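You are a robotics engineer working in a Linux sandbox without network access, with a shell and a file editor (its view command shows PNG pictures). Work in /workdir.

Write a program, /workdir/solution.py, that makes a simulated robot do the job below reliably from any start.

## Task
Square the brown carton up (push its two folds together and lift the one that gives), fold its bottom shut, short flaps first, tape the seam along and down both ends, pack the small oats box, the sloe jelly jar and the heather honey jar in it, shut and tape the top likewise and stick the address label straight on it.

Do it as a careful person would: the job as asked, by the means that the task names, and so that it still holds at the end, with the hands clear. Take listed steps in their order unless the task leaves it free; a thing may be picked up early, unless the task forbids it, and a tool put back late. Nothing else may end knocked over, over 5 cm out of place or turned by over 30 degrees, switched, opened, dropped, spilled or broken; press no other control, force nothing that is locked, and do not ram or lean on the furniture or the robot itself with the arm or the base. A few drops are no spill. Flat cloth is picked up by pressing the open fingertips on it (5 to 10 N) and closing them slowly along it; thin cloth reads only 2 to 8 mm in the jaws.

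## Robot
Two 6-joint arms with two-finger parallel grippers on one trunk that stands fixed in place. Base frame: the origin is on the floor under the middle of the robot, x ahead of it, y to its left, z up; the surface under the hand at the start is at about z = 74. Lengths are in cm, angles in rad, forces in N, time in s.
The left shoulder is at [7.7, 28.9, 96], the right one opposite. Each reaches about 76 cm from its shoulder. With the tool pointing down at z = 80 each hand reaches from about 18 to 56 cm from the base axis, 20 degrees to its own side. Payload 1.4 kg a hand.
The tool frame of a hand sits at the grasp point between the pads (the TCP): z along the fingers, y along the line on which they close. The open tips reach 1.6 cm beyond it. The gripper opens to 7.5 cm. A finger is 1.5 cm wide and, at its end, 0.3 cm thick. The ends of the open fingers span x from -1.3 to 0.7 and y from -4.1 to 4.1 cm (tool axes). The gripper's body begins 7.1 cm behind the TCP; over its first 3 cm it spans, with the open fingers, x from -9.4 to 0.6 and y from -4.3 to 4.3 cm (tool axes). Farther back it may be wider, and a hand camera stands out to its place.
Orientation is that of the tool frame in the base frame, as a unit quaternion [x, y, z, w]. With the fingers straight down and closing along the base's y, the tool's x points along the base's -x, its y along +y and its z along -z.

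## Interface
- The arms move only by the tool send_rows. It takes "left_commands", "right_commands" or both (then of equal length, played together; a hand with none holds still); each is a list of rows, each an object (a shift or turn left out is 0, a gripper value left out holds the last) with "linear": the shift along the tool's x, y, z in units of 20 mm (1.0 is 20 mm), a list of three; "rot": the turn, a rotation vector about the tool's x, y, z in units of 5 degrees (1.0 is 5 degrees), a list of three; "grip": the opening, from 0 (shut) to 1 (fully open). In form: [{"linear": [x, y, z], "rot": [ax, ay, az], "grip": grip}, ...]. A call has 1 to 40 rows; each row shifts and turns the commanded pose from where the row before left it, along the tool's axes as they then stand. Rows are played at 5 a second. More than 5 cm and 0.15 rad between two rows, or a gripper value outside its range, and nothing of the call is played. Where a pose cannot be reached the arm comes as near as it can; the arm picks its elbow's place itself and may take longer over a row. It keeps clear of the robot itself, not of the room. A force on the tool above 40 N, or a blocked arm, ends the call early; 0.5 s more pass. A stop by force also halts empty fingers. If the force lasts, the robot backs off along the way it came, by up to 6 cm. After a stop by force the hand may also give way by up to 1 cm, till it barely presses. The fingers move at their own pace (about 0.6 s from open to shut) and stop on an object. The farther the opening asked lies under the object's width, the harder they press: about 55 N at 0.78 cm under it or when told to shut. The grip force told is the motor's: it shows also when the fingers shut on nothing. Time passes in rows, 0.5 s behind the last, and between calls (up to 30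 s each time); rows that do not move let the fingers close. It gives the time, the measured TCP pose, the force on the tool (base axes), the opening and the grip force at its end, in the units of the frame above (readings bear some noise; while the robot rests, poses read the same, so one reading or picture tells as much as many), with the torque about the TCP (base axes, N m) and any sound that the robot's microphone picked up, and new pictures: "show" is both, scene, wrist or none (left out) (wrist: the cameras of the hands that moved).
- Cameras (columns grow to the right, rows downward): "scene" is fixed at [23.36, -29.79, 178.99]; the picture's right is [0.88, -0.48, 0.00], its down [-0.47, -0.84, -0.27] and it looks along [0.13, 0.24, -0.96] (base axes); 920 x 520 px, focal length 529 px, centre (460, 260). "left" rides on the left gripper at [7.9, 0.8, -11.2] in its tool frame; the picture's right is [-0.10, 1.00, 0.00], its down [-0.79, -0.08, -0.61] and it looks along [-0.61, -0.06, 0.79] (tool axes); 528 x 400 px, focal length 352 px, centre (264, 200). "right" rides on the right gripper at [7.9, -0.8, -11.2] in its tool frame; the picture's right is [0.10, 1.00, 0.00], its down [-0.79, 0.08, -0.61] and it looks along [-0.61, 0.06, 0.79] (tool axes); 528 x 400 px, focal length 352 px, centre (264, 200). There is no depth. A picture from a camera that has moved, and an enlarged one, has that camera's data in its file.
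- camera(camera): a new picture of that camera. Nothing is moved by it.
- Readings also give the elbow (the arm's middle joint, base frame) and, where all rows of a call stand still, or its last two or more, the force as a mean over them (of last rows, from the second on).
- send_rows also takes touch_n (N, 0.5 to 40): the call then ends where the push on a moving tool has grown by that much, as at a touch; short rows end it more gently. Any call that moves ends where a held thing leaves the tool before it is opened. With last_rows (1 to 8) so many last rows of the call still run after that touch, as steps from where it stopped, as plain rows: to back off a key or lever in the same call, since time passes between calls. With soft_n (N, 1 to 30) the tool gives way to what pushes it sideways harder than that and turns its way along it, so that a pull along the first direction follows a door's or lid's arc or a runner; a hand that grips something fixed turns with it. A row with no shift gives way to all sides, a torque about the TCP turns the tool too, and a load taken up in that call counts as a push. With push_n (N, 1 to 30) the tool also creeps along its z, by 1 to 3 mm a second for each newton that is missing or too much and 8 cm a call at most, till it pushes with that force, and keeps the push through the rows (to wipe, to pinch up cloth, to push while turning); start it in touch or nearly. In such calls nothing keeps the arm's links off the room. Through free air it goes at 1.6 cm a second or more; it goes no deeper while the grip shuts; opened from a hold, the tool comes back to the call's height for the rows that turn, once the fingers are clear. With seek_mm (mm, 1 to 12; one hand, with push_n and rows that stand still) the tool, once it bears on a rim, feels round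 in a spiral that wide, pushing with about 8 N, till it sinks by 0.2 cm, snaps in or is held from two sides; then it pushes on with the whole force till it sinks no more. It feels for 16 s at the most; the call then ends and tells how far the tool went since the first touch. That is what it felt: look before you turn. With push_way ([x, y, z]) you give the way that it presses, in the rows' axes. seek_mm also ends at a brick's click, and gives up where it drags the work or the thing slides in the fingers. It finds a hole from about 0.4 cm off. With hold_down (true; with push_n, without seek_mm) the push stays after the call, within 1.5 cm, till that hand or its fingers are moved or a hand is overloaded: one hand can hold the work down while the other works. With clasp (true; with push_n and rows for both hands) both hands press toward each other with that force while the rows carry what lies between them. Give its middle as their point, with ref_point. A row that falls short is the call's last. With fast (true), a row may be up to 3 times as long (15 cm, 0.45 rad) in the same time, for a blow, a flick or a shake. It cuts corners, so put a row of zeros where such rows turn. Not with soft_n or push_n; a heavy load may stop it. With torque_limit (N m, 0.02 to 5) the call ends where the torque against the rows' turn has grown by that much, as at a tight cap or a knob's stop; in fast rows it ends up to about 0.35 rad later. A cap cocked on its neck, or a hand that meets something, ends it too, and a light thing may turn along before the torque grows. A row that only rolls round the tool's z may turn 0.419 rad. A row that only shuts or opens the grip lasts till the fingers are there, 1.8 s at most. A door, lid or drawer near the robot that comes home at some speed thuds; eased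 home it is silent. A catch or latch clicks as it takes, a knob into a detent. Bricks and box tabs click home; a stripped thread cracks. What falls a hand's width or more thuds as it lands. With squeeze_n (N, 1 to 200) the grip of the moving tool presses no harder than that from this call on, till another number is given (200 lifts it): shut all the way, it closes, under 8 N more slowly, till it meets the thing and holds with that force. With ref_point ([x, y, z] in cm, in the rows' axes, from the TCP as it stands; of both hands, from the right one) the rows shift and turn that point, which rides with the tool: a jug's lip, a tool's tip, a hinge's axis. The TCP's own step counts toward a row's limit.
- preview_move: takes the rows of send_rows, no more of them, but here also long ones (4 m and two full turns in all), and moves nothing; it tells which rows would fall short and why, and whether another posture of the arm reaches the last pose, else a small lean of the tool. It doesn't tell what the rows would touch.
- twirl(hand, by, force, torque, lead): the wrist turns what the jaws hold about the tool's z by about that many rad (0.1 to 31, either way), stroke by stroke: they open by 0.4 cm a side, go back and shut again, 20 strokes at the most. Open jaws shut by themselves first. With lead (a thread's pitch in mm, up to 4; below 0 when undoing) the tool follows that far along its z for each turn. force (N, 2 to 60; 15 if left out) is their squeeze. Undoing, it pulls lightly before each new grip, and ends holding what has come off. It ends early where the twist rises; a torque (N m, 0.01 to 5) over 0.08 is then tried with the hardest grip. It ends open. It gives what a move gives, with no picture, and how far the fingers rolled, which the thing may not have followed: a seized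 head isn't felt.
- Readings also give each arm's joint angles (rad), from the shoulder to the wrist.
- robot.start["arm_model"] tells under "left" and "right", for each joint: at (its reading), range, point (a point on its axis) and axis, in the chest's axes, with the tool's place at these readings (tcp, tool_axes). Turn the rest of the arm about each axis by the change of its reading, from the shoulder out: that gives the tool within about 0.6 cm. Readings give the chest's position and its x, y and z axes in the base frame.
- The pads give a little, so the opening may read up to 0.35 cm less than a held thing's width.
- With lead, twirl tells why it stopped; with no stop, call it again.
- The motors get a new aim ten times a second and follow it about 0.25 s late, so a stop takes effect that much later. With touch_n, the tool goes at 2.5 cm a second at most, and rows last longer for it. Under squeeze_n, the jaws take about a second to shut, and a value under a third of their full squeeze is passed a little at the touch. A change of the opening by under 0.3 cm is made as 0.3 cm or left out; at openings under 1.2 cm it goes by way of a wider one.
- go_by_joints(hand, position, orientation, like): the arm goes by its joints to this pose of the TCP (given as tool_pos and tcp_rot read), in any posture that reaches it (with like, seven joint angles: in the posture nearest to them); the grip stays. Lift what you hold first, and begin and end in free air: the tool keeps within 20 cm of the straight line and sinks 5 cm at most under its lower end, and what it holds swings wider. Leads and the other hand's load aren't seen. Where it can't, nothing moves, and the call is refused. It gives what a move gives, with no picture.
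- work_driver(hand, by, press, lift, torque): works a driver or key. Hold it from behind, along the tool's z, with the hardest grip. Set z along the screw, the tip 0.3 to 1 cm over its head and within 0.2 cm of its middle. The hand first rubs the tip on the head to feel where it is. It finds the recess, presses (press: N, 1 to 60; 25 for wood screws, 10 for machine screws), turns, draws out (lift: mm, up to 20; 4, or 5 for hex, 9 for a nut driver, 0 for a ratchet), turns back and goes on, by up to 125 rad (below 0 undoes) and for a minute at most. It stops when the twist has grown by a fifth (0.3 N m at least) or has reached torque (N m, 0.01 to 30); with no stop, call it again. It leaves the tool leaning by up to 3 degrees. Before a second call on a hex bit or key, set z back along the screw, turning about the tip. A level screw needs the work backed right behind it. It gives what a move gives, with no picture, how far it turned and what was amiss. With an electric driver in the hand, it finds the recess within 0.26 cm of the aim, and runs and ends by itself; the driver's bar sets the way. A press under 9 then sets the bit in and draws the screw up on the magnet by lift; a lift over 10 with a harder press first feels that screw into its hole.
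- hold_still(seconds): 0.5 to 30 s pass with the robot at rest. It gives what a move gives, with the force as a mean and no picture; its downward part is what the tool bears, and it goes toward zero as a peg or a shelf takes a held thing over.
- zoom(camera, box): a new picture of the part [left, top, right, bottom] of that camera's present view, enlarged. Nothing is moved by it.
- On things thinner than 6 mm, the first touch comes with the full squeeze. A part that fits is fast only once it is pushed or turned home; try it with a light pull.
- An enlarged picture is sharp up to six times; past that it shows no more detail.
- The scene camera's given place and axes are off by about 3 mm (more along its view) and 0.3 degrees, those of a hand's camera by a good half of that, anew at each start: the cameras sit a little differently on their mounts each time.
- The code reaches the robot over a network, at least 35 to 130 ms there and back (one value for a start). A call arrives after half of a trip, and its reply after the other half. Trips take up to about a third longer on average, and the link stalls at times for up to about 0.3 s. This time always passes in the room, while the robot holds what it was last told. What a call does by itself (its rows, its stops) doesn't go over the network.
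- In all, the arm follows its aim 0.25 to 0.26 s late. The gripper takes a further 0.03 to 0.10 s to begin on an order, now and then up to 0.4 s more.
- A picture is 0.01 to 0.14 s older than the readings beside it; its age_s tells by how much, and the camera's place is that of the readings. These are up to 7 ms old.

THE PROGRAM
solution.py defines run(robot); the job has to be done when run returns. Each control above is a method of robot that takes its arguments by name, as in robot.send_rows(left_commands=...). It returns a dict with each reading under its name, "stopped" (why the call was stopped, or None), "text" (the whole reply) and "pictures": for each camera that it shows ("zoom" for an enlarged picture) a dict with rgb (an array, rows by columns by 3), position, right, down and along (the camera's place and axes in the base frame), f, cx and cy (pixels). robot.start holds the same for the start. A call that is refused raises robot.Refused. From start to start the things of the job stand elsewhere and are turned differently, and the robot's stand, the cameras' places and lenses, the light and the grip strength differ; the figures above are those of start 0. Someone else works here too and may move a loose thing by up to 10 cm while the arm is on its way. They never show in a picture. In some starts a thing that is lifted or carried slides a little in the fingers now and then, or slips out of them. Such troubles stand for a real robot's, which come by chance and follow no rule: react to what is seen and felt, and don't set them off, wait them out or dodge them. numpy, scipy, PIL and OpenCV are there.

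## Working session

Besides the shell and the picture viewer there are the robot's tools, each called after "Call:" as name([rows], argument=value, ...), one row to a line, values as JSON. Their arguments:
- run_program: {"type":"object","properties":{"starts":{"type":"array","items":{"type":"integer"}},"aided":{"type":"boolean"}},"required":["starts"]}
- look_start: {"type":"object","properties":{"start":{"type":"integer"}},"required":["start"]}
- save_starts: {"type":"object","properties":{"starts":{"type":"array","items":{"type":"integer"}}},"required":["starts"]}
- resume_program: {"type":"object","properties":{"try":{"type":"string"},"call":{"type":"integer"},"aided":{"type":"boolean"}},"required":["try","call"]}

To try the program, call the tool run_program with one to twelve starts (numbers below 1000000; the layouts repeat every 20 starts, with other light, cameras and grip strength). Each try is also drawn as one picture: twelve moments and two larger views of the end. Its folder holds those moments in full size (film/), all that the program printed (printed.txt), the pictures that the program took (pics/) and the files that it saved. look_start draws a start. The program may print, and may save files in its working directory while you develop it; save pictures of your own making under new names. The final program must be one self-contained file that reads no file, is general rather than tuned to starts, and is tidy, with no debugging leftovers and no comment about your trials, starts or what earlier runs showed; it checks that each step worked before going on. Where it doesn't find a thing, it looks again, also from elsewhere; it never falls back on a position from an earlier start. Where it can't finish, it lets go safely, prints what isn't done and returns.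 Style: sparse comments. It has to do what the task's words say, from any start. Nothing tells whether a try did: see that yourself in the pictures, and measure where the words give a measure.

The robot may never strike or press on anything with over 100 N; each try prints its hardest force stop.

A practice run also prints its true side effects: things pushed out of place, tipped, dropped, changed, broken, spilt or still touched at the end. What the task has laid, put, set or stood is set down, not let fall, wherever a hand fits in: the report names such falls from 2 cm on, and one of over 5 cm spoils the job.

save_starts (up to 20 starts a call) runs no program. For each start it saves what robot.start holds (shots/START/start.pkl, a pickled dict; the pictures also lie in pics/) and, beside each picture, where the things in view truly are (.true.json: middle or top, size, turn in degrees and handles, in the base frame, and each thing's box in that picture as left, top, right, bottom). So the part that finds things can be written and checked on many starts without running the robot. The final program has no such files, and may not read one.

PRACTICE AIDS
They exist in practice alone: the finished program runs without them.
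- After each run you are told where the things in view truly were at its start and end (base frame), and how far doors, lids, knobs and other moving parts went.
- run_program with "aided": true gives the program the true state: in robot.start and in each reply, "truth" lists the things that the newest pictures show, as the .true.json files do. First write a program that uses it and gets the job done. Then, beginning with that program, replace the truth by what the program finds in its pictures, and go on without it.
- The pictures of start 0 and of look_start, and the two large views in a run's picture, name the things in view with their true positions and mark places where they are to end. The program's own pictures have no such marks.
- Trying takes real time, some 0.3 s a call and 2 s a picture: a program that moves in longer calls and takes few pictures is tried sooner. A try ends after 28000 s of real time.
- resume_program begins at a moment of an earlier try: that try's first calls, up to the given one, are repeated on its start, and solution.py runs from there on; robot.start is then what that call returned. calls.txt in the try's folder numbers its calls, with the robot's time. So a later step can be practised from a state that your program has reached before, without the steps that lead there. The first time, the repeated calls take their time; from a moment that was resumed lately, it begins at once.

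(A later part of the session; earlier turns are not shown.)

```bash
cd /workdir/dev; cat see.py s_look.py
```

```text
# ---------------------------------------------------------------- seeing

def ramp(value, low, high):
    return np.clip((value - low) / (high - low), 0, 1)


def pixels(pic, step=1):
    v, u = np.mgrid[0:pic["rgb"].shape[0]:step, 0:pic["rgb"].shape[1]:step]
    return np.stack([u, v], -1) + 0.5


def table_top(pic):
    """Log colours of the pixels where the table must be."""
    uv = pixels(pic, 3)
    x, y, _ = np.moveaxis(on_level(pic, uv, TABLE), -1, 0)
    log = np.log(cv2.blur(pic["rgb"].astype(np.float32), (5, 5))[::3, ::3] + 1)
    return log[(x > 30) & (x < 78) & (y > -70) & (y < 35) & (ray(pic, uv)[..., 2] < 0) & (log[..., 1] > 4.1) & (log[..., 1] < 5.3)]


def table_colour(pics):
    log = np.vstack([table_top(pic) for pic in pics])
    warm = log[:, 0] - log[:, 2]
    return np.median(log[warm < np.percentile(warm, 20) + 0.1], 0)


def corners(frame, size):
    return apply(frame, vec(*itertools.product((-0.5, 0.5), repeat=3)) * size)


class View:
    """A picture with its colours measured against the table's, and how far each pixel sees before the robot hides it."""

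    def __init__(self, pic, grey, hiding):
        self.pic, self.eye = pic, pic["position"]
        top = table_top(pic) - grey
        plain = top[np.ptp(top, axis=1) < 0.1, 1]
        grey = grey + (np.median(plain) if len(plain) > 1500 else 0)
        log = np.log(cv2.GaussianBlur(pic["rgb"].astype(np.float32), (0, 0), 0.8) / np.exp(grey).astype(np.float32) + 0.05)
        light, red, yellow = log[..., 1], log[..., 0] - log[..., 1], log[..., 1] - log[..., 2]
        self.light, self.warm, self.brown = light, red + yellow, ramp(red + yellow, 0.12, 0.55)
        self.scarlet = ramp(red - 0.6 * yellow, 0.3, 0.7)
        self.gold = ramp(yellow - 1.5 * red, 0.05, 0.3) * ramp(light, -0.1, 0.15) * ramp(yellow, 0.15, 0.35)
        self.white = ramp(light, 0.2, 0.45) * ramp(red + yellow, 0.4, 0.2)
        self.packet = np.maximum(self.white, ramp(-red - yellow, 0.35, 0.7))
        self.rim = np.maximum(self.white, self.brown)
        self.cover = np.full(light.shape, 999, np.float32)
        depths = (hiding[:, :3] - self.eye) @ pic["along"]
        for (*centre, r), depth in sorted(zip(hiding.tolist(), depths), key=lambda ball: -ball[1]):
            if depth > r + 1:
                wide = pic["f"] * r * np.linalg.norm(centre - self.eye) / depth ** 2
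                cv2.circle(self.cover, project(pic, centre).astype(int).tolist(), int(wide + 1), float(depth - r), -1)

    def hide(self, parts, grow=1.0):
        for frame, size in parts:
            points = corners(frame, size + 2 * grow)
            depth = ((points - self.eye) @ self.pic["along"]).min()
            if depth > 2:
                mask = cv2.fillConvexPoly(np.zeros(self.cover.shape, np.uint8), cv2.convexHull(project(self.pic, points).astype(np.int32)), 1)
                self.cover[(mask > 0) & (self.cover > depth - 3)] = depth - 3

    def read(self, layer, uv):
        return map_coordinates(getattr(self, layer), [uv[..., 1] - 0.5, uv[..., 0] - 0.5], order=1, mode="nearest")

    def clear(self, uv, depth, border=3):
        """Whether these pixels are in the picture and show what lies at that depth."""
        within = np.clip(uv, border, vec(*self.cover.shape[::-1]) - border)
        return (within == uv).all(-1) & (depth > 4) & (self.cover[within[..., 1].astype(int), within[..., 0].astype(int)] > depth)

    def cast(self, uv, frames, sizes):
        """Depth of the first box behind each pixel, and which it is (-1: none)."""
        d = ray(self.pic, uv) @ frames[:, :3, :3] + 1e-9
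        o = np.einsum("nj,njk->nk", self.eye - frames[:, :3, 3], frames[:, :3, :3])[:, None]
        middle, half = -o / d, sizes[:, None] / 2 / np.abs(d)
        near, far = (middle - half).max(-1), (middle + half).min(-1)
        depth = np.where((near < far) & (near > 0), near, np.inf)
        return depth.min(0), np.where(np.isfinite(depth.min(0)), depth.argmin(0), -1)

    def outline(self, frames, sizes):
        """Places on the boxes' common outline: box, place on it, pixel, outward normal and pixels to a cm."""
        box, local, way = [], [], []
        for i, size in enumerate(sizes):
            for k in np.flatnonzero(size > 1):
                for signs in itertools.product((-0.5, 0.5), repeat=2):
                    for s in (np.arange(n := int(size[k] / 1.2)) + 0.5) / n - 0.5:
                        box.append(i), local.append((*signs[:k], s, *signs[k:]) * size), way.append(frames[i, :3, k])
        box, local = np.array(box), np.array(local)
        p = placed(frames[box], local)
        depth = np.maximum((p - self.eye) @ self.pic["along"], 1)
        uv, scale = project(self.pic, p), self.pic["f"] / depth
        normal = (project(self.pic, p + 0.1 * np.array(way)) - uv) @ vec((0, 1), (-1, 0))
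        length = np.linalg.norm(normal, axis=1)
        normal /= length[:, None] + 1e-9
        empty = lambda cm, keep: self.cast((uv + cm * scale[:, None] * normal)[keep], frames, sizes)[1] < 0
        keep = np.flatnonzero((length > 0.03 * scale) & self.clear(uv, depth))
        one, other = empty(0.03, keep), empty(-0.03, keep)
        normal[keep[other]] *= -1
        keep = keep[one != other]
        keep = keep[empty(0.6, keep)]
        keep = keep[~empty(-0.5, keep)]
        return box[keep], local[keep], uv[keep], normal[keep], scale[keep]

    def steps(self, layer, uv, normal, scale, reach):
        """How far out, in cm, the layer steps down best, and by how much."""
        cm = np.linspace(-reach - 0.5, reach + 0.5, 61)
        along = uv[:, None] + (scale[:, None] * cm)[..., None] * normal[:, None]
        n = max(2, round(0.45 / (cm[1] - cm[0])))
        taper = np.arange(n, 0, -1) / (n * (n + 1) / 2)
        fall = correlate1d(self.read(layer, along), np.r_[taper[::-1], 0, -taper], axis=1, mode="nearest")
        best = (fall - 0.3 * (cm / (reach + 0.5)) ** 2).argmax(1).clip(1, 59)
        a, b, c = (fall[np.arange(len(uv)), best + k] for k in (-1, 0, 1))
        return cm[best] + (cm[1] - cm[0]) * np.clip((c - a) / (2 * np.maximum(2 * b - a - c, 1e-3)), -1, 1), b


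def placed(frames, local):
    return np.einsum("nij,nj->ni", frames[:, :3, :3], local) + frames[:, :3, 3]


def boxes(parts):
    return tuple(np.array(column) for column in zip(*parts))


def fit(views, shape, start, spread, layer, reaches=(3, 2, 1.2, 0.7, 0.4), expected=None, warp=None):
    """Moves the boxes that shape(x) gives onto the outlines in the views; warp(x, view) is what a view has amiss.
    Gives x, how uncertain it is and the share of the outline that was met."""
    x, expected, prior = np.array(start, float), start if expected is None else expected, np.diag(1 / np.square(spread))
    for reach in reaches:
        xs = np.vstack([x, x + 1e-3 * np.eye(len(x))])
        shapes = [boxes(shape(one)) for one in xs]
        J, miss, strength = [], [], []
        for view in views:
            frames, *nudged = [warp(one, view) @ F if warp else F for one, (F, _) in zip(xs, shapes)]
            box, local, uv, normal, scale = view.outline(frames, shapes[0][1])
            off, fall = view.steps(layer, uv, normal, scale, reach)
            J.append(np.column_stack([((project(view.pic, placed(F[box], local)) - uv) * normal).sum(1) / scale / 1e-3 for F in nudged]))
            miss.append(off), strength.append(ramp(fall, 0.15, 0.5))
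        J, miss, strength = np.vstack(J), np.concatenate(miss), np.concatenate(strength)
        step = np.zeros(len(x))
        for width in reach * vec(1, 0.6, 0.4, 0.3):
            weight = strength / (1 + ((miss - J @ step) / width) ** 2) ** 2 / (0.25 + reach / 3) ** 2
            doubt = np.linalg.inv(J.T @ (weight[:, None] * J) + prior)
            step = doubt @ (J.T @ (weight * miss) + prior @ (expected - x))
        x += step
    return x, np.sqrt(np.diag(doubt)), (strength * (np.abs(miss - J @ step) < 0.25)).sum() / (len(miss) + 3)


def chart(views, layer, xs, ys, z):
    """The layer as seen from above at this height, and where it is known."""
    points = np.stack([*np.meshgrid(xs, ys, indexing="ij"), np.full((len(xs), len(ys)), z)], -1)
    total, weight = np.zeros((2, len(xs), len(ys)))
    for view in views:
        uv, depth = np.nan_to_num(project(view.pic, points)), (points - view.eye) @ view.pic["along"]
        trust = view.clear(uv, depth) * np.minimum(view.pic["f"] / np.maximum(depth, 1), 10) * (view.eye[2] - z) / np.linalg.norm(points - view.eye, axis=-1)
        total, weight = total + trust * view.read(layer, uv), weight + trust
    return (total / (weight + 1e-6)).astype(np.float32), (weight > 0).astype(np.float32)


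def footprint(parts, yaw, cell, n):
    mask = np.zeros((2 * n + 1,) * 2, np.uint8)
    for part in parts:
        drawn = (corners(*part) @ turn(Z, yaw).T)[:, 1::-1] / cell + n
        cv2.fillConvexPoly(mask, cv2.convexHull(np.round(16 * drawn).astype(np.int32)), 1, shift=4)
    return mask


def search(views, layer, parts, area, yaws, blind=()):
    """By how much the level parts stand out from what is round them (but for `blind`), at their best places and turns."""
    points = np.vstack([corners(*part) for part in parts])
    radius = np.linalg.norm(points[:, :2], axis=1).max()
    cell, ring = (0.5, 1.5) if radius < 18 else (1.0, 2.0)
    n = int((radius + ring) / cell) + 1
    xs, ys = (np.arange(low - n * cell, high + n * cell, cell) for low, high in area)
    seen, known = chart(views, layer, xs, ys, TABLE + points[:, 2].mean())
    mean = lambda mask, least: np.divide(*(np.maximum(cv2.filter2D(a, -1, mask / mask.sum()), b) for a, b in ((seen, 0), (known, least))))
    scores = []
    for yaw in np.radians(yaws):
        inside = footprint(parts, yaw, cell, n)
        away = cv2.distanceTransform(1 - inside, cv2.DIST_L2, 3) * cell
        scores.append((mean(inside, 0.7) - mean((away > cell) & (away <= cell + ring) & (footprint(blind, yaw, cell, n) == 0), 0.3))[n:-n, n:-n])
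    score, turns = np.max(scores, 0), np.argmax(scores, 0)
    for _ in range(3):
        i, j = np.unravel_index(score.argmax(), score.shape)
        yield score[i, j], vec(xs[n + i], ys[n + j], rad(yaws[turns[i, j]]))
        score[max(0, i - n // 2):i + n // 2, max(0, j - n // 2):j + n // 2] = -1


def disc(centre, across, height):
    return [(pose(centre, turn(Z, rad(a))), vec(across, 0.27 * across, height)) for a in range(0, 180, 30)]


def on_table(x):
    return pose((x[0], x[1], TABLE), turn(Z, x[2]))


def lay(x, parts):
    return [(on_table(x) @ frame, size) for frame, size in parts]


def slab(centre, size):
    return [(pose(centre), vec(*size))]


def table_edge(views, axis, outward):
    """Where the table's pale rim begins along these places on an axis, or None."""
    spans = [np.arange(36, 70, 1.0), np.arange(-65, 30, 1.0)]
    spans[axis] = outward
    seen, known = (np.moveaxis(a, axis, 0) for a in chart(views, "rim", *spans, TABLE))
    both = known[4:] * known[:-4]
    share = ((seen[4:] - seen[:-4]).clip(0) * both).sum(1) / np.maximum(both.sum(1), 15)
    return spans[axis][4 + np.argmax(share > 0.3)] if share.max() > 0.3 else None


# The layer that shows a thing, its parts in that layer, the turns to try, and the room that it takes.
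SHEET = pose(R=turn(Y, rad(20))) @ pose((0, 0, 14.1))
HANDLE = slab((0.6, 0.2, 2.9), (12.4, 2.4, 2.4))
JAR = slab((0, 0, 3.1), (5.2, 5.2, 6.2))
LOOKS = {
    "leaflet": ("white", slab((3, 0, 0), (6, 42, 0.1)), range(-40, 41, 5), [(SHEET @ pose(X), vec(2, 42, 28.2))]),
    "label": ("white", slab((0, 0, 7.5), (11.4, 7.6, 0.02)), range(-90, 90, 6),
              slab((2.6, 0, 3.7), (11.8, 12, 7.4)) + slab((0, 0, 7.5), (11.4, 7.6, 0.2))),
    "gun": ("scarlet", HANDLE + disc((13, 2.8, 5.5), 7.4, 0.1), range(0, 360, 6),
            HANDLE + disc((13, 2.8, 2.9), 10.7, 5.8) + slab((20, -2, 2.9), (9, 6, 5.8))),
    "flat": ("brown", slab((7.5, 0, 0.45), (37.2, 25.0, 0.9)), range(-150, -29, 4), []),
    "sloe": ("scarlet", disc((0, 0, 5.7), 4.6, 1.0), [0], JAR),
    "honey": ("gold", disc((0, 0, 5.7), 4.6, 1.0), [0], JAR),
    "oats": ("packet", slab((0, 0, 1.8), (9, 5, 3.6)), range(0, 180, 10), slab((0, 0, 1.8), (9, 5, 3.6))),
}
EVERYWHERE = (16, 84), (-82, 42)


def spot(views, name, area=EVERYWHERE):
    """Place and turn of a thing on the table, or None."""
    layer, parts, yaws, _ = LOOKS[name]
    outline, blind = ([(SHEET, vec(0.1, 42, 28.2))], slab((14, 0, 0), (20, 60, 1))) if name == "leaflet" else (parts, ())
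    best = 0.1, None
    for score, x in search(views, layer, parts, area, yaws, blind):
        if score > max(0.35, best[0]):
            x, doubt, share = fit(views, lambda x: lay(x, outline), x, (2, 2, 0.2 if len(yaws) > 1 else 1e-3), layer, (2, 1.2, 0.7, 0.4))
            if score * share > best[0] and (doubt < (0.5, 0.5, 0.06)).all():
                best = score * share, x
    spot.last = best[0]  #D
    return best[1]


# ---------------------------------------------------------------- looking about

UNSEEN = [block(pose((55, -20, TABLE)), (80, 150, 20)), block(pose((75, -20, TABLE)), (50, 150, 56))]
HOME = vec(0.56, 0.3, 1.5, 1.31, 1.56, 0.56)
SKEW_SPREAD = np.r_[np.radians([0.7, 1, 1.3, 2, 1.2, 4]), 0.6, 0.6, 0.5]


def carried(pic, T):
    return {**pic, "position": apply(T, pic["position"]), **{key: T[:3, :3] @ pic[key] for key in ("right", "down", "along")}}


def skewed(hand, p):
    """Joint offsets p[:6], with the foot moved so that the tool at home is off by p[6:]."""
    moved = chain(hand, HOME, np.r_[p[:6], 0, 0, 0])[0] - chain(hand, HOME, AS_READ)[0]
    return np.r_[p[:6], p[6:] - moved[:3, 3]]


def vantages(hand, target, distances, slopes):
    """Poses, with their joint readings, that have the target in the free part of the hand's picture."""
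    eye, camera = mount(hand)
    for slope, around, roll in itertools.product(np.radians(slopes), *[np.radians(np.arange(0, 360, 30))] * 2):
        back = heading(around) * math.cos(slope) + Z * math.sin(slope)
        R = axes(-back, x=heading(roll)) @ turn(X, -0.27) @ camera.T
        for distance in distances:
            T = tip(target + distance * back, R, eye)
            q, room = solve(hand, T)
            if room > 0.12:
                yield T, q


def hidden(eye, points, cloud):
    """The share of the points that the balls hide from this eye."""
    rays, centres = points - eye, cloud[:, :3] - eye
    along = rays @ centres.T / np.linalg.norm(rays, axis=1)[:, None]
    return ((centres ** 2).sum(1) - along ** 2 < (cloud[:, 3] + 1.5) ** 2).any(1).mean()


def varied(carton, x):
    rise = SHORT * (math.sin(x[3]) - math.sin(carton.angle)) * carton.b[2]
    return Carton(pose(carton.o + vec(x[0], x[1], rise), turn(Z, x[2]) @ carton.T[:3, :3]), x[3], zip(HINGE, x[4:]), carton.lower)


def track(views, guess, loose=2.0, shear=0.03, bend=0.15):
    """The carton as the views show it, the share of its outline that was met and its doubt in cm."""
    start = vec(0, 0, 0, guess.angle, *guess.flaps.values())
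    x, doubt, share = fit(views, lambda x: varied(guess, x).panels().values(), start, [loose, loose, loose / 15, shear] + [bend] * 4, "brown",
                          (1.5 * loose, loose, 1.2, 0.7, 0.4))
    return varied(guess, x), share, max(doubt[:4] * (1, 1, 11, 7))


class Seer(Mover):
    def __init__(self, robot):
        super().__init__(robot)
        self.grey, self.places = {}, {}
        self.scene = robot.start["pictures"]["scene"]

    def view(self, camera, box=None, pic=None):
        pic = pic or self.picture(camera, box)
        if camera not in self.grey:
            self.grey[camera] = table_colour([pic, self.robot.start["pictures"][camera]])
        grown = lambda cloud, by: cloud + vec(0, 0, 0, by)
        hiding = np.vstack([grown(self.cloud(h)[:2 * len(FINGER)], 0.35) if h == camera else grown(self.cloud(h), 1.3) for h in SIDE])
        if camera in SIDE:
            pic = carried(pic, self.at(camera) @ inv(self.reading(camera)))
        view = View(pic, self.grey[camera], hiding)
        view.hide([BODY])
        view.hand = camera if camera in SIDE else None
        if view.hand:
            view.tool, view.q = self.at(camera), solve(camera, self.at(camera))[0]
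            view.cover[300:] = 0
        return view

    def views_of(self, target, span, hands=SIDE):
        """An enlarged scene picture round the target, and one of each hand that has it before its camera."""
        views, size = [], vec(*self.scene["rgb"].shape[1::-1])
        middle = project(self.scene, target)
        half = size / size[1] * min(size[1], self.scene["f"] * span / ((target - self.scene["position"]) @ self.scene["along"])) / 2
        if (np.abs(middle - size / 2) < size / 2 + 10).all():
            middle = np.clip(middle, half, size - half)
            views.append(self.view("scene", [*(middle - half), *(middle + half)]))
        for hand in hands:
            eye, camera = mount(hand)
            x, y, z = camera.T @ (apply(inv(self.at(hand)), target) - eye)
            if 8 < z < 60 and abs(x) < 0.75 * z + span / 8 and abs(y + 0.15 * z) < 0.42 * z + span / 8:
                views.append(self.view(hand))
        return views

    def vantage(self, hand, target, distances, price, other, slopes=(85, 70, 55, 42)):
        blocks = self.around() + (self.carton.blocks() if self.carton else [])
        variants = [(price(T, q), [T]) for T, q in vantages(hand, target, distances, slopes)]
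        return pick(hand, variants, blocks, enough=3.0, opening=self.width(hand), load=self.load[hand], other=other + vec(0, 0, 0, 3))[1][1][0] if variants else self.at(hand)

    def watch(self, targets, distances, shown, hands=SIDE):
        """Takes the hands to where each sees its target and hides little of the `shown` points from the scene camera."""
        at = {h: self.at(h) for h in SIDE}
        for h in hands:
            here = solve(h, at[h])[0]
            price = lambda T, q: 4 * hidden(self.scene["position"], shown, balls(h, T)) + 0.25 * np.linalg.norm(q - here) - SIDE[h] * (T[1, 3] - targets[h][1]) / 60
            at[h] = self.vantage(h, targets[h], distances, price, self.cloud(OTHER[h], at[OTHER[h]]))
        self.travel(**{h: at[h] for h in hands})

    def park(self, *hands):
        """Takes idle hands out of the way, to where they watch the carton."""
        carton, at = self.carton, {h: self.at(h) for h in SIDE}
        shown, work = carton.cloud()[::3, :3], vec((*carton.o[:2], TABLE + 20, 17))
        for h in hands or SIDE:
            here = solve(h, at[h])[0]
            price = lambda T, q: (5 * hidden(self.scene["position"], shown, balls(h, T)) + 0.2 * np.linalg.norm(q - here) + 0.4 * abs(q[4] - 1.57)
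                                  + max(0, 26 - SIDE[h] * (T[1, 3] - carton.o[1])) / 8)
            at[h] = self.vantage(h, carton.o, (36, 44, 52), price, np.vstack([self.cloud(OTHER[h], at[OTHER[h]]), work]), (62, 48, 35, 24))
        self.travel(**{h: at[h] for h in hands or SIDE})

    def glance(self, *guesses, loose=2.0, **spreads):
        """The likeliest of these guesses at the carton, as seen from where the hands are; None if that is unclear."""
        guesses = guesses or [self.carton]
        self.views = self.views_of(guesses[0].o, 50)
        found = [track(self.views, guess, loose, **spreads) for guess in guesses] if self.views else [(None, 0, 9)]
        carton, share, doubt = max(found, key=lambda f: f[1])
        self.report(carton, [f[1] for f in found], doubt)  #D
        return carton if share > 0.45 and doubt < 0.3 else None

    def look(self, *guesses, hands=SIDE, **spreads):
        """Finds the carton again, if need be from elsewhere and far from where it should be."""
        guesses = guesses or [self.carton]
        found = self.glance(*guesses, **spreads)
        self.carton = found or guesses[0]
        if not found and hands:
            self.park(*hands)
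            found = self.glance(*guesses, **spreads)
        if not found:
            views, starts = [self.view(camera) for camera in ("scene", *SIDE)], []
            for guess in guesses:
                back = inv(on_table((*guess.o[:2], azimuth(guess.a))))
                parts = [(back @ frame, size + 0.6) for frame, size in guess.panels().values()]
                low, high = (f(np.vstack([corners(*part) for part in parts]), 0) for f in (np.min, np.max))
                turns = deg(azimuth(guess.a)) + np.arange(-90, 90, 10)
                for _, x in search(views, "brown", slab((low + high) / 2, high - low), [(o - 25, o + 25) for o in guess.o[:2]], turns):
                    starts += [guess.but(on_table(x + k * Z) @ back @ guess.T) for k in (0, 0.35, -0.35)]
            carton, share, doubt = max((track(views, start, 3.0, **spreads) for start in starts), key=lambda f: f[1])
            print('   wide search', share, doubt)  #D
            found = self.glance(carton, **spreads) or (carton if share > 0.35 else None)
        if not found:
            raise Amiss("the carton is not where or as it should be")
        self.carton = found
        return found

    def approach(self, grips=None, **goals):
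        """Travels to the carton, and makes sure that it still lies as it did."""
        self.travel(**goals, grips=grips)
        before = self.carton
        seen = self.glance(loose=1.0)
        if not seen and self.views and track(self.views, before, 0.3)[1] < 0.2:
            raise Amiss("the carton has been moved")
        if seen and np.abs(seen.cloud() - varied(before, [0, 0, 0, before.angle, *seen.flaps.values()]).cloud()).max() > 2.0:
            raise Amiss("the carton has been moved")

    def find(self, name, hand, near=None):
        """Looks for a thing where it was, and then everywhere. The hand's own camera has the last word."""
        layer, parts = LOOKS[name][:2]
        near = self.places[name] if near is None else near
        target = vec(*near[:2], TABLE + 4)
        for k in range(4):
            if k:
                self.watch({hand: target}, (20 + 8 * k,), target[None], [hand])
            views = self.views_of(target, 40, [hand]) if k < 2 else [self.view(camera) for camera in ("scene", *SIDE)]
            for view in views:
                view.hide([part for other, x in self.places.items() if other != name for part in lay(x, LOOKS[other][3])], 0)
                view.hide([part for part in self.carton.panels().values() if part[0][2, 3] > TABLE + 3], 0)
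            x = spot(views, name, [(c - 14, c + 14) for c in near[:2]] if k < 2 else EVERYWHERE) if views else None
            if x is not None:
                for own in [v for v in views if v.hand == hand and k == 0]:
                    finer, doubt, share = fit([own], lambda x: lay(x, parts), x, (1, 1, 0.1), layer, (1.2, 0.7, 0.4))
                    x = finer if share > 0.4 else x
                self.report_thing(name, x, k)  #D
                return self.note(name, x)
        raise Failed(f"the {name} was not found again")

    def note(self, name, x):
        self.places[name] = x
        self.things[name] = [block(frame, size, 2.4 if LOOKS[name][3] is JAR else 0) for frame, size in lay(x, LOOKS[name][3])]

    def calibrate(self, views, flat):
        """Looks at the flat carton from many postures, to learn how far the arms lie off their readings."""
        target, used = apply(on_table(flat), 7.5 * X), {h: [] for h in SIDE}
        for _ in range(5):
            at = {h: self.at(h) for h in SIDE}
            for h in SIDE:
                price = lambda T, q: 0.3 * np.linalg.norm(q - HOME) - min((np.linalg.norm((q - p) * (1.5, 1.5, 1.5, 1, 1, 0.6)) for p in used[h]), default=0)
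                at[h] = self.vantage(h, target, (28, 36, 44), price, self.cloud(OTHER[h], at[OTHER[h]]))
                used[h].append(solve(h, at[h])[0])
            self.travel(**at)
            views += [self.view(h) for h in SIDE]
        self.watch({h: target for h in SIDE}, (40, 48), np.array([frame[:3, 3] for frame, _ in lying(flat, flat[2], 0).panels().values()]))
        views += self.views_of(target, 55)
        skew = lambda x, h: skewed(h, x[3:12] if h == "left" else x[12:])
        warp = lambda x, v: v.tool @ inv(chain(v.hand, v.q, skew(x, v.hand))[0]) if v.hand else np.eye(4)
        x, doubt, share = fit(views, lambda x: lay(x, LOOKS["flat"][1]), np.r_[flat, np.zeros(18)], np.r_[1, 1, 0.1, SKEW_SPREAD, SKEW_SPREAD],
                              "brown", (6, 4, 3, 2, 1.2, 0.7, 0.4), warp=warp)
        print('   calibrated', share, np.degrees(x[3:9]).round(1), x[9:12], np.degrees(x[12:18]).round(1), x[18:])  #D
        for view in views:
            view.pic = carried(view.pic, inv(warp(x, view)))
            view.eye = view.pic["position"]
        aims = {h: as_read(h, self.aim[h]) for h in SIDE}
        SKEW.update({h: skew(x, h) for h in SIDE})
        self.aim = {h: as_true(h, aims[h]) for h in SIDE}
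        return x[:3]

    def survey(self):
        self.things["unseen"] = UNSEEN
        table = vec(*itertools.product(range(25, 70, 8), range(-65, 30, 8), [TABLE]))
        rounds = [{"left": vec(x, left, TABLE), "right": vec(x, right, TABLE)} for x, left, right in ((42, 15, -60), (58, 5, -35), (30, 20, -55), (55, 25, -65))]
        views, flat = [], None
        for targets in rounds:
            self.watch(targets, (40, 48), table)
            views += [self.view(camera) for camera in ("scene", *SIDE)]
            flat = spot([v for v in views if not v.hand], "flat")
            if flat is not None:
                break
        else:
            raise Failed("the flat carton was not found")
        flat = self.calibrate(views, flat)
        self.carton, fresh = lying(flat, flat[2], rad(2)), views
        for targets in rounds[1:] + [None]:
            for view in fresh:
                view.hide(lay(flat, LOOKS["flat"][1]) + [part for name, x in self.places.items() for part in lay(x, LOOKS[name][3])], 0.3)
            for name in ("leaflet", "label", "gun", *GOODS):
                x = None if name in self.places else spot(views, name, ((45, 90), (-70, 30)) if name == "leaflet" else EVERYWHERE)
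                if x is not None:
                    self.note(name, x)
                    for view in views:
                        view.hide(lay(x, LOOKS[name][3]), 0.3)
            missing = [name for name in ("leaflet", "label", "gun", *GOODS) if name not in self.places]
            if not missing or not targets:
                break
            self.watch(targets, (32, 40), table)
            fresh = [self.view(camera) for camera in ("scene", *SIDE)]
            views = views + fresh
        if set(missing) - {"leaflet"}:
            raise Failed("not found: " + ", ".join(missing))
        self.things["unseen"] = UNSEEN[1:] if missing else []
        near, left = table_edge(views, 0, np.arange(44, 11, -0.5)), table_edge(views, 1, np.arange(22, 60, 0.5))
        self.edge = near - 1.5 if near else 16.0
        self.end = left or max(self.places[name][1] for name in GOODS) + 3
```

```bash
cd /workdir/dev; cat s_open.py s_job.py dbg.py s_main.py
```

```text
# ---------------------------------------------------------------- squaring the carton up

FACING, STILTS, UPRIGHT = rad(-77), 12.6, 5.45
SHUT = dict.fromkeys(SIDE, 0)


def folds(flat):
    e, n = level(flat.a)
    front = flat.wall("front")[0] * [1, 1, 0] + TABLE * Z
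    return front - LONG * e, front + (LONG + 2 * SHORT) * e, e, n


def swung(P, e, angle):
    """The right hand's pose once the fold that it pushes at P has swung up to this angle."""
    rise = lambda a: (2 * SHORT - min(1.5, (a - 2) / 40)) * (e * math.cos(rad(a)) + Z * math.sin(rad(a)))
    return tip(apply(P, TIP) + rise(angle) - rise(2), turn(np.cross(Z, e), rad(min(angle / 4, 12))) @ P[:3, :3])


def opening_hands(flat, blocks):
    A, C, e, n = folds(flat)
    lefts, rights = [], []
    for k, s in itertools.product((0, 0.35, -0.35), (-1, 1)):
        for lean in (0.8, 0.55):
            R = axes(-Z + lean * e + k * n, x=s * n)
            at = [tip(A - d * e + 0.3 * Z, R) for d in (1.3, 3.5)]
            lefts.append((abs(k) + 0.8 - lean, at + [backed(at[0], 0, 6), tip(A + 7 * e + 4.5 * Z, turn(n, -0.2) @ R)]))
        for lean in (0.5, 0.4):
            P = tip(C + 2.5 * e + 0.3 * Z, axes(-Z - lean * e + 0.7 * k * n, x=s * n))
            rights.append((abs(k) + 2 * (0.5 - lean), [P, swung(P, e, 55), pose(-4 * e) @ swung(P, e, 108), tip(C - 9 * e + 4 * Z, turn(n, 0.1) @ P[:3, :3])]))
    return pick("left", lefts, blocks), pick("right", rights, blocks)


def raising(carton, goal, foot, tilt, roll, slant):
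    """Poses and openings of the right hand as it takes the upper flap and stands the carton up on its far end."""
    a, n = level(carton.a)
    edge = carton.wall("back")[0] + (HINGE["back"] + FLAP) * carton.u + BOARD / 2 * Z + 1 * a
    length, high = HINGE["back"] + FLAP + foot, edge[2] - TABLE
    start = edge + length * n - high * Z
    end = goal.wall("front")[0] * [1, 1, 0] + TABLE * Z + (start - carton.wall("front")[0]) @ a * goal.a
    spin, peak = wrap(azimuth(goal.a) - azimuth(a)), deg(math.atan2(length - 4, high))

    def grasp(s, up, pitch, opening, deep=4.0, off=0.0, lift=0.0):
        a, n = level(turn(Z, s * spin) @ carton.a)
        up, pitch = rad(up), rad(pitch)
        at = start + s * (end - start) + (high * math.sin(up) - length * math.cos(up)) * n + (length * math.sin(up) + high * math.cos(up) + lift) * Z
        z, over = n * math.cos(pitch) - Z * math.sin(pitch), n * math.sin(pitch) + Z * math.cos(pitch)
        return tip(at + deep * z + (opening / 2 - off) * over, axes(z - math.tan(rad(slant)) * a, y=roll * over))
    openings = [min(OPENING, 4 * math.tan(rad(tilt * k)) + 0.9) for k in (1, 0.75, 0.5, 0.25, 0)]
    reach = [grasp(0, 0, tilt, OPENING, deep, 2.3) for deep in (-2.5, 1)]
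    scoop = [grasp(0, tilt * k / 4, tilt, w) for k, w in enumerate(openings)]
    peak = max(peak, tilt + 2)
    lift = [grasp(0.1, peak, peak, 0, lift=1), grasp(1, peak, peak, 0, lift=1), grasp(1, peak + 4, peak + 2, 0, lift=-0.5),
            grasp(1, 76, 70, 0, lift=-0.5), grasp(1, 90, 80, 0, lift=-0.3)]
    return reach, scoop, openings, lift


def raising_hand(carton, goal, foot, blocks):
    variants = []
    for tilt, roll, slant in itertools.product((45, 55), (1, -1), (0, 20, -20)):
        plan = raising(carton, goal, foot, tilt, roll, slant)
        variants.append(((tilt - 45) / 30 + abs(slant) / 60, plan[0] + plan[1][::4] + plan[3][:2], plan))
    return pick("right", variants, blocks, opening=6.0)


class Opener(Seer):
    def fixed(self):
        return self.around(*GOODS)

    def site(self, x, y):
        """The nearest place where the carton has room to stand and turn."""
        grid = sorted(itertools.product(np.arange(self.edge + 8.5, 52, 0.5), np.arange(-30, 1, 0.5)), key=lambda p: math.dist(p, (x, y)))
        return vec(*next((p for p in grid if clearance(vec((*p, TABLE + 6, 15.5), (*p, TABLE + 20, 15.5)), self.fixed()) > 0), grid[0]))

    def flat_spot(self, blocks):
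        """Where the flat carton leaves the hands room to open it and stand it up."""
        flat = self.carton
        here, spots = folds(flat)[0] + LONG * flat.a, [(0.0, flat)]
        for x, y, yaw in itertools.product(np.arange(30, 58, 2.5), np.arange(-30, 1, 2.5), np.radians(np.arange(-108, -53, 9))):
            spots.append((0.4 + math.hypot(x - here[0], y - here[1]) / 40 + abs(wrap(yaw - azimuth(flat.a))), lying((x, y), yaw, rad(2))))
        best = -99.0, flat
        for cost, place in sorted(spots, key=lambda s: s[0]):
            room, need = 2.0, best[0] + cost
            if room <= need:
                break
            A, C, e, n = folds(place)
            room = min(room, clearance(place.cloud(), blocks) + 0.5, place.cloud()[:, 0].min() - self.edge + 5)
            if room > need:
                room = min(room, *(r for r, _ in opening_hands(place, blocks)))
            if room > need:
                room = min(room, raising_hand(lying(A + 9 * e, azimuth(e), rad(42)), standing(self.bench, FACING, STILTS, rad(45)), STILTS, blocks)[0] + 0.5)
            if room > need:
                best = room - cost, place
        print('   flat spot', round(best[0], 1), best[1].wall('front')[0][:2], round(deg(azimuth(best[1].a))), best[1] is flat)  #D
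        return best[1]

    def drag(self, goal):
        (A, _, e, _), (A2, _, e2, _) = folds(self.carton), folds(goal)
        spin = wrap(azimuth(e2) - azimuth(e))

        def at(hand, s, along, lean, up):
            way, n = level(turn(Z, s * spin) @ e)
            middle = A + 18 * e + s * (A2 + 18 * e2 - A - 18 * e)
            return ease(hand, tip(middle + along * way + up * Z, axes(-Z + lean * way + 0.1 * n, x=-n)))
        paths = {}
        for h, along, lean in (("left", -11, 0.35), ("right", 11, -0.1)):
            variants = [(abs(d) / 10, [at(h, s, along + d * SIDE[h], lean, 1) for s in np.linspace(0, 1, 5)]) for d in (0, 3, -3)]
            paths[h] = pick(h, variants, self.around())[1][1]
        self.approach(**{h: backed(p[0], 0, 4) for h, p in paths.items()}, grips=SHUT)
        self.move(**{h: [backed(p[0], 0, 1), pushing(h, p[0], -6 * Z)] for h, p in paths.items()}, speed=8)
        pull = {h: 2.5 * (p[-1] - p[0])[:3, 3] / max(2, gap(p[0], p[-1])[0]) for h, p in paths.items()}
        self.move(**{h: [pushing(h, T, pull[h] - 6 * Z) for T in p] for h, p in paths.items()}, speed=7)
        self.move(**{h: [pushing(h, self.at(h), -2 * Z), ease(h, backed(self.at(h), 0, 5))] for h in SIDE}, speed=8)
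        self.carton = goal
        self.park()
        self.look(loose=3.0, bend=0.01)

    def push_open(self):
        """The left fingertips stop one fold; the corner of the right ones pushes into the notch of the other and lifts it."""
        flat = self.carton
        A, C, e, n = folds(flat)
        (_, (_, left)), (_, (_, right)) = opening_hands(flat, self.around())
        L, R = left[0], right[0]
        self.approach(left=backed(L, 0, 5), right=backed(R, 0, 5), grips=SHUT)
        self.move(left=[backed(L, 0, 0.8), pushing("left", L, -5 * Z)], right=[backed(R, 0, 0.8), pushing("right", R, -4 * Z)], speed=8)
        L = self.at("left")
        print('   table at', apply(L, TIP)[2], apply(self.at('right'), TIP)[2])  #D
        self.go("right", pushing("right", pose(-5 * e) @ self.at("right"), -3 * Z - 2 * e), speed=5)
        self.move(left=pushing("left", L, 6 * e - 6 * Z), right=pushing("right", self.at("right"), -6 * e - 3 * Z), speed=6)
        L, low = self.at("left"), self.at("right")
        span = lambda: np.linalg.norm(apply(self.at("right"), TIP) - apply(self.at("left"), TIP))

        def press(steps, speed):
            line = lambda a: unit(2 * LONG * e + 2 * SHORT * (e * math.cos(rad(a)) + Z * math.sin(rad(a))))
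            self.move(left=[pushing("left", L, F * e - 6 * Z) for a, F in steps], speed=speed,
                      right=[pushing("right", swung(R, e, a), -F * line(a)) for a, F in steps])
        for height in (0.65, 0.9, 0.45):
            self.move(left=pushing("left", L, -6 * Z), right=pose(1.5 * e + height * Z) @ low, speed=6)
            self.settle("right", pose(0.8 * e + height * Z) @ low, tries=3, within=0.1)
            self.move(left=pushing("left", L, 6 * e - 6 * Z), right=pushing("right", pose(-0.8 * e) @ self.aim["right"], -6 * e), speed=6)
            R, before = self.at("right"), span()
            press([(6, 11), (10, 21), (18, 14), (28, 9), (42, 6)], 7)
            print('   open', height, apply(R,TIP)-apply(low,TIP), round(before, 1), round(before-span(), 1))  #D
            if span() < before - 1.2:
                press([(68, 4), (90, 3), (108, 3)], 8)
                break
            press([(20, 8), (3, 5)], 8)
        P = self.at("right")
        self.move(left=[backed(L, 1, 1.5), backed(L, 5, 4)], right=[ease("right", pose(d * e + up * Z) @ P) for d, up in ((7, 2.5), (15, 3))], speed=10)
        front = apply(L, TIP) + (LONG + 0.5) * e
        self.carton = lying(front, azimuth(e), rad(42))
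        self.park()
        self.look(*(lying(front, azimuth(e), rad(a)) for a in (42, 20, 2, 65)), shear=0.2, bend=0.02)

    def stand_up(self, goal, foot):
        before = self.carton
        room, (_, _, (reach, scoop, openings, lift)) = raising_hand(before, goal, foot, self.around())
        print('   stand room', round(room, 1))  #D
        self.approach(right=reach[0], grips={"right": OPENING})
        self.go("right", [reach[1], scoop[0]], speed=8)
        path = [blend(A, B, s) for A, B in zip(scoop, scoop[1:]) for s in (0.25, 0.5, 0.75, 1)]
        self.play({"right": path}, {"right": np.interp(np.arange(1, 17) / 4, range(5), openings)})
        self.jaws("right", 0, squeeze_n=25)
        show(self, 'pinch', ('right',))  #D
        self.go("right", [ease("right", T) for T in lift], speed=8)
        self.carton = goal
        self.let_go("right", 5)
        self.park("right")

    def let_go(self, hand, opening=3.0):
        self.jaws(hand, opening)
        self.go(hand, ease(hand, backed(self.aim[hand], 4.5)), speed=10)


# ---------------------------------------------------------------- the job

def half_turned(carton):
    across = lambda flaps: {name: flaps[ACROSS[name]] for name in HINGE}
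    return Carton(carton.T @ pose(R=turn(Z, math.pi)), carton.angle, across(carton.flaps), across(carton.lower))


class Job(Labeller):
    def attempt(self, step, *given, tries=4):
        """Does a step till it tells that it has worked."""
        for _ in range(tries):
            print(f'== {step.__name__} {given} t{self.last["time"]:.0f}')  #D
            try:
                if step(*given):
                    return
                reason = "it did not work"
            except Amiss as error:
                reason = str(error)
                print('   AMISS', reason[:100])  #D
                self.recover()
        raise Failed(reason)

    def recover(self):
        """Frees the hands and takes them back, to see how things stand."""
        for _ in range(3):
            try:
                for hand in SIDE:
                    if self.held[hand] and self.width(hand) < LOADS[self.held[hand][0]][1] - 1:
                        name, hold = self.held[hand]
                        lost = self.at(hand) @ inv(hold)
                        self.unload(hand)
                        self.note(name, vec(*lost[:2, 3], azimuth(lost[:3, 0])))
                free = [h for h in SIDE if not self.held[h]]
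                if free:
                    self.play({h: [self.at(h)] * 2 for h in free}, {h: min(OPENING, self.width(h) + 1.5) for h in free})
                self.rise(5)
                for hand in set(SIDE) - set(free):
                    self.put(hand, self.homes[self.held[hand][0]])
                return self.park()
            except Amiss:
                continue

    def prepare(self):
        self.look(bend=0.01)
        self.bench, self.dock = self.site(38, -13), self.site(33, -10)
        print('   sites', self.bench, self.dock, self.edge, self.end)  #D
        self.make_room(self.flat_spot(self.fixed()))
        return True

    def open_up(self):
        self.look(shear=0.1, bend=0.02)
        for _ in range(2):
            place = self.carton.angle < 0.35 and self.flat_spot(self.around())
            if place and place is not self.carton:
                self.drag(place)
        if self.carton.angle < 0.35:
            self.push_open()
        return self.carton.angle > 0.35

    def raise_tube(self):
        self.park("left")
        before = self.look(shear=0.1, bend=0.05)
        goal = standing(self.bench, FACING, STILTS, before.angle)
        self.stand_up(goal, STILTS)
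        return self.look(goal, before, loose=3.0, shear=0.15).u[2] > 0.9

    def square(self):
        self.look(shear=0.15)
        self.shear(standing(self.bench, FACING, STILTS))
        self.let_go("right")
        self.park("right")
        return abs(self.look(hands=["right"], shear=0.15).angle - math.pi / 2) < 0.2

    def shut_short(self):
        """On the bottom one hand holds the light carton while the other folds; the goods weigh it down for the top."""
        if self.width("left") > 0.8 or clearance(self.cloud("left")[:2], self.carton.blocks()) > 1.5:
            self.look()
            self.pinch("left", "front", -6 if self.packed else -8.8)
        self.spread()
        if self.packed:
            self.let_go("left")
            self.look()
            self.rake({"left": 165, "right": 112})
        else:
            self.park("right")
            self.look(hands=[])
            self.rake({"right": 165})
            self.let_go("left")
            self.park()
            self.look(bend=0.3)
            self.pinch("right", "front", 8)
            self.rake({"left": 165})
            self.let_go("right")
        self.park()
        self.look(bend=0.3)
        return True

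    def shut_long(self):
        self.fold_long()
        self.lift_off("left")
        self.hold_shut(-7)
        self.lift_off("right")
        self.tape()
        return self.taped()

    def tape(self):
        self.take_gun()
        self.stroke()
        self.put_gun()
        self.park("right")
        self.look(bend=0.05)

    def swing_to(self, yaw, place):
        """Turns the carton on the table, stroke by stroke."""
        left = wrap(yaw - azimuth(self.carton.a) - 0.5) + 0.5
        for _ in range(7):
            if abs(left) < 0.15 and math.dist(self.carton.o[:2], place) < 4:
                return
            before = azimuth(self.carton.a)
            self.spin(place, left / math.ceil(abs(left) / 1.15))
            left -= wrap(azimuth(self.carton.a) - before)
        raise Amiss("the carton does not turn")

    def turn_round(self):
        self.look(bend=0.05)
        self.swing_to(FACING + math.pi, self.bench)
        self.carton = half_turned(self.carton)
        return True

    def tape_other_end(self):
        self.park()
        self.look(bend=0.05)
        self.hold_shut(-7)
        self.tape()
        return self.taped()

    def lay_over(self):
        before = self.look(bend=0.02)
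        self.tumble(self.bench)
        c = self.look(self.carton, before, bend=0.02)
        if c.u[2] > 0.5:
            return False
        self.carton = Carton(lying(c.o, azimuth(c.a), math.pi / 2).T, lower=c.flaps)
        return True

    def set_upright(self):
        before = self.look(bend=0.1)
        goal = before.but(standing(self.dock, FACING, UPRIGHT).T)
        self.stand_up(goal, UPRIGHT)
        return self.look(goal, before, loose=3.0).u[2] > 0.9

    def widen(self):
        self.look()
        self.flare()
        self.carton = self.carton.but(left=-0.45, right=-0.45)
        self.park()
        return max(self.look(bend=0.25).flaps[h] for h in SIDE) < -0.1

    def pack(self, name):
        self.stow(name)
        self.packed.append(name)
        return True

    def label(self):
        self.park()
        self.look(bend=0.01)
        self.take_label()
        self.lay_label()
        x = self.label_on_top()
        if x is None or abs(x[2]) > 0.2:
            raise Failed("it does not lie straight on the top")
        return True

    def look_round(self):
        self.survey()
        self.homes, self.packed = dict(self.places), []
        return True

    def steps(self):
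        end = lambda which: [(f"fold the {which}'s short flaps", self.shut_short), (f"fold and tape the {which}'s long flaps", self.shut_long),
                             ("turn the carton round", self.turn_round), (f"tape the {which} down its other end", self.tape_other_end)]
        return [("find the things", self.look_round), ("make room", self.prepare), ("open the carton", self.open_up), ("stand it up", self.raise_tube),
                ("square it", self.square), *end("bottom"), ("lay it on its side", self.lay_over), ("stand it on its bottom", self.set_upright),
                ("bend its flaps out", self.widen), *[(f"pack the {name}", self.pack, name) for name in GOODS], *end("top"), ("stick the label on", self.label)]


import pickle, os, builtins, traceback, time as _time
np.set_printoptions(precision=2, suppress=True, linewidth=200, legacy='1.25')
QUIET = False
def print(*a, **k):
    with open('log.txt','a') as f: builtins.print(*a, **k, file=f)
say = builtins.print
def show(rig, tag, hands=('left','right')):
    if QUIET: return
    s = f"[{rig.last['time']:.1f}] {tag}"
    for h in hands:
        T, C = rig.at(h), rig.aim[h]
        s += f" | {h[0]} {np.round(T[:3,3],1)} e{np.round(T[:3,3]-C[:3,3],1)} r{deg(gap(T,C)[1]):.1f} F{np.round(rig.force(h)).astype(int)} w{rig.width(h):.2f}"
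    if rig.last['stopped']: s += ' STOP ' + rig.last['stopped'][:110]
    return print('  ',s)
    t = rig.last['text']
    for line in t.split('\n'):
        if not (line.startswith(('time','left_','right_','chest','left joints','right joints','stopped'))): s += ' // ' + line[:200]
    print(s)
LOG = []
def _pic(self, camera, box=None):
    r = self.robot.camera(camera=camera) if box is None else self.robot.zoom(camera=camera, box=[int(round(b)) for b in box])
    self._truth = r.get('truth') or []
    LOG.append({'cam':camera,'truth':self._truth,'left':self.at('left'),'right':self.at('right'),'aim':dict(self.aim),'last':{k:v for k,v in self.last.items() if k!='pictures'}})
    LOG[-1]['skew']=dict(SKEW); LOG[-1]['carton']=freeze(self.carton)
    return r['pictures'][camera if box is None else 'zoom']
Rig.picture = _pic
RESUME = None
class Counting:
    def __init__(s, robot, n=0):
        s.r, s.n, s.start, s.Refused = robot, n, robot.start, robot.Refused
    def __getattr__(s, name):
        f = getattr(s.r, name)
        def g(**k):
            out = f(**k); s.n += 1
            return out
        return g
def gun_true(g, guess):
    def res(x):
        R=Rotation.from_rotvec(x).as_matrix()@guess[:3,:3]
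        h=np.array(g['handles'][0]); c=np.array(g['centre'])
        half=np.abs(R[2])@vec(30.7,12.5,5.8)/2
        return np.r_[(R@vec(9.4,1.65,0)-(c-h))/0.1, wrap(math.atan2(R[1,0],R[0,0])-rad(g['yaw']))*57/0.4*math.hypot(R[0,0],R[1,0]), (deg(math.acos(np.clip(R[2,2],-1,1)))-g['tilt'])/0.4, (2*half-(g['foot_top_z'][1]-g['foot_top_z'][0]))/0.1]
    s=least_squares(res,np.zeros(3)+1e-3)
    return pose(g['handles'][0],Rotation.from_rotvec(s.x).as_matrix()@guess[:3,:3])
def carton_true(rig):
    """frame (a: left to right, b: front to back, c) and wall angle from the truth of the newest picture"""
    T = {t['name'][13:]:t for t in rig._truth if t['name'].startswith('brown carton')}
    th = [t['now'] if k != 'back wall' else 180-t['now'] for k,t in T.items() if k.endswith('wall')]
    def parts(x):
        a, b, c = Rotation.from_rotvec(x[3:6]).as_matrix().T; c = -c
        s = a*math.cos(x[6]) + b*math.sin(x[6]); m = a*math.sin(x[6]) - b*math.cos(x[6])
        W = {'front':(-7.5*s,-b,5.08),'back':(7.5*s,b,5.08),'left':(-11*a,-m,4.62),'right':(11*a,m,4.62)}
        out = []
        for k,t in T.items():
            w = k.split()
            if k == '': out.append(x[:3]+W['front'][0]+0.175*W['front'][1]-t['centre'])
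            elif k.endswith('wall'): out.append(x[:3]+W[w[0]][0]+0.175*W[w[0]][1]-t['centre'])
            elif k.endswith('flap'):
                up = c if w[1]=='top' else -c; o,nrm,h = W[w[0]]; f = rad(t['now'])
                out.append(x[:3]+o+h*up+3.8*(up*math.cos(f)-nrm*math.sin(f))+0.175*(nrm*math.cos(f)+up*math.sin(f))-t['centre'])
        return np.r_[np.concatenate(out), [10*(x[6]-rad(v)) for v in th]]
    best = min((least_squares(parts, np.r_[40,-20,82,r,1.3]) for r in Rotation.random(6,random_state=1).as_rotvec()), key=lambda s:s.cost)
    a, b, c = Rotation.from_rotvec(best.x[3:6]).as_matrix().T
    flaps = {k.split()[0][0].replace('b','k')+k.split()[1][0].upper():t['now'] for k,t in T.items() if k.endswith('flap')}
    if 0: print(f"   o{np.round(best.x[:3],1)} yaw{deg(math.atan2(a[1],a[0])):.0f} {np.round(-c,2) if abs(c[2])<0.999 else ''} th{deg(best.x[6]):.1f}", ' '.join(f'{k}={v:.0f}' for k,v in sorted(flaps.items(), key=lambda kv:kv[0][::-1]) if abs(v)>3.5))
    return best.x[:3], a, b, -c, best.x[6], flaps
def freeze(x):
    if isinstance(x, Carton): return ('CARTON', x.T, x.angle, x.flaps, x.lower)
    if isinstance(x, dict): return {k:freeze(v) for k,v in x.items() if k!='rgb'}
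    return x
def thaw(x):
    if isinstance(x, tuple) and len(x)==5 and isinstance(x[0],str) and x[0]=='CARTON': return Carton(*x[1:])
    if isinstance(x, dict): return {k:thaw(v) for k,v in x.items()}
    return x
def why(hand, T, blocks=(), opening=0.0, load=(), worked=(), other=None):
    q, room = solve(hand, T); joints = chain(hand, q)[1]; cloud = balls(hand, T, opening, load, joints)
    upper = np.column_stack([np.linspace(joints[0], joints[1], 8), [4.1] * 8])
    d = {'j%d'%np.argmin(np.minimum(q-LOW,HIGH-q)) if room>=np.minimum(q-LOW,HIGH-q).min()-1e-9 else 'reach':30*room, 'stand':clearance(cloud[:-7],[STAND]), 'self':apart(cloud[:-12],cloud[-7:]), 'worked':1+clearance(cloud[TIPS:],worked), 'other':99 if other is None else apart(cloud,other)-1.5,
         'table':1.0 + (cloud[TIPS:, 2] - cloud[TIPS:, 3]).min() - TABLE}
    for i,b in enumerate(blocks): d['b%d'%(i-len(blocks))] = clearance(cloud,[b])
    k = min(d,key=d.get); return f'{k}:{d[k]:.1f}'


def true_carton(truth, guess):
    class R: _truth = truth
    o,a,b,c,th,fl = carton_true(R)
    cands=[]
    for end,other,u in (('B','T',-c),('T','B',c)):
        for sa in (1,-1):
            bb=np.cross(u,sa*a); sb=np.sign(bb@b)
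            names=dict(zip('lr',('left','right')[::sa])); names.update(zip('fk',('front','back')[::int(sb)]))
            cands.append(Carton(pose(o,np.column_stack([sa*a,bb,u])), th if sa*sb>0 else math.pi-th, {n:rad(fl.get(names_k+end,np.nan)) for n in HINGE for names_k in [[k for k,v in names.items() if v==n][0]]}, {n:rad(fl.get(k+other,np.nan)) for k,n in names.items()}))
    return min(cands,key=lambda k:gap(k.T,guess.T)[1])
def newest(n=3):
    return list({t['name']:t for l in LOG[-n:] if l['last']['time']==LOG[-1]['last']['time'] for t in l['truth']}.values())
def _report(self, c, shares, doubt):
    s=f"   look#{len(LOG)} {''.join((v.hand or 's')[0] for v in self.views)} {np.round(shares,2)} d{doubt:.2f}"
    T=newest()
    if c and sum(t['name'].startswith('brown carton') for t in T)>3:
        t=true_carton(T,c); F=lambda k:' '.join(f'{deg(v):.0f}' for v in k.flaps.values())
        s+=f" o{t.o.round(1)} yaw{deg(azimuth(t.a)):.0f} th{deg(t.angle):.0f} err{(c.o-t.o)[:2].round(1)} {deg(gap(c.T,t.T)[1]):.0f} th{deg(c.angle-t.angle):.0f} flaps {F(t)} / {F(c)}"
        if max(abs(np.nan_to_num(v)-c.lower[k])*(v==v) for k,v in t.lower.items())>0.15: s+=' lower '+' '.join(f'{k[0]}{deg(v):.0f}' for k,v in t.lower.items())
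    print(s)
NAMES={'label':'address label','sloe':'sloe jelly jar','honey':'heather honey jar','oats':'small oats box','gun':'red tape gun'}
def _thing(self, name, x, k):
    for t in newest():
        if t['name']==NAMES[name]:
            p=(t.get('handles') or [t['centre']])[0]
            print(f"   found {name} k{k} {spot.last:.2f} true{np.round(p,1)} yaw{t['yaw']} tilt{t['tilt']} err{(x[:2]-p[:2]).round(1)} {deg(wrap(x[2]-rad(t['yaw']+90*(name=='label')),math.pi))*(name not in('sloe','honey')):.0f}")
def _gun(self, roller):
    s=f"   roller {roller.round(1)}"
    if PEEK:
        self.picture('scene'); T=newest(1); g=[t for t in T if t['name']=='red tape gun']
        if g and sum(t['name'].startswith('brown carton') for t in T)>3:
            c=true_carton(T,self.carton); G=gun_true(g[0],self.at('right')@inv(self.held['right'][1]))
            s+=f" true {apply(inv(c.T)@G,ROLLER-2.9*Z).round(1)} carton {(inv(self.carton.T)@c.T)[:2,3].round(1)}"
    print(s)
PEEK=False
Job.report, Job.report_thing, Job.report_gun = _report, _thing, _gun
def ck(job, k):
    mem={n:v for n,v in job.__dict__.items() if n not in ('robot','_truth','views')}
    pickle.dump({'n':job.robot.n,'k':k,'skew':dict(SKEW),'mem':freeze(mem)}, open(f'ck_{k}.pkl','wb'))
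def drive(robot, until=99):
    job = Job(Counting(robot, RESUME['n'] if RESUME else 0)) if not RESUME else Job.__new__(Job)
    if RESUME:
        job.__dict__.update(thaw(RESUME['mem'])); job.robot=Counting(robot, RESUME['n']); SKEW.update(RESUME['skew']); job.scene['rgb']=np.zeros((520,920,3),np.uint8)
    steps, t0 = job.steps(), _time.time()
    try:
        for k in range(RESUME['k'] if RESUME else 0, min(until,len(steps))):
            ck(job,k); print(f'-- ck {k} call {job.robot.n} real {_time.time()-t0:.0f}')
            job.attempt(*steps[k][1:])
        k+=1; ck(job,k); say('reached', k)
    except Failed as e: say('FAILED', k, steps[k][0], e); print('FAILED',e)
    except Exception: say('CRASH', k, traceback.format_exc()[-700:])
    pickle.dump(LOG, open('log.pkl','wb'))
    return job


def run(robot):
    job = Job(robot)
    steps = job.steps()
    for k, (what, *step) in enumerate(steps):
        try:
            job.attempt(*step)
        except (Failed, robot.Refused) as error:
            print(f"Could not {what}: {error}.")
            print("Not done:", "; ".join(step[0] for step in steps[k:]))
            return job.recover()
    print("Done.")
```

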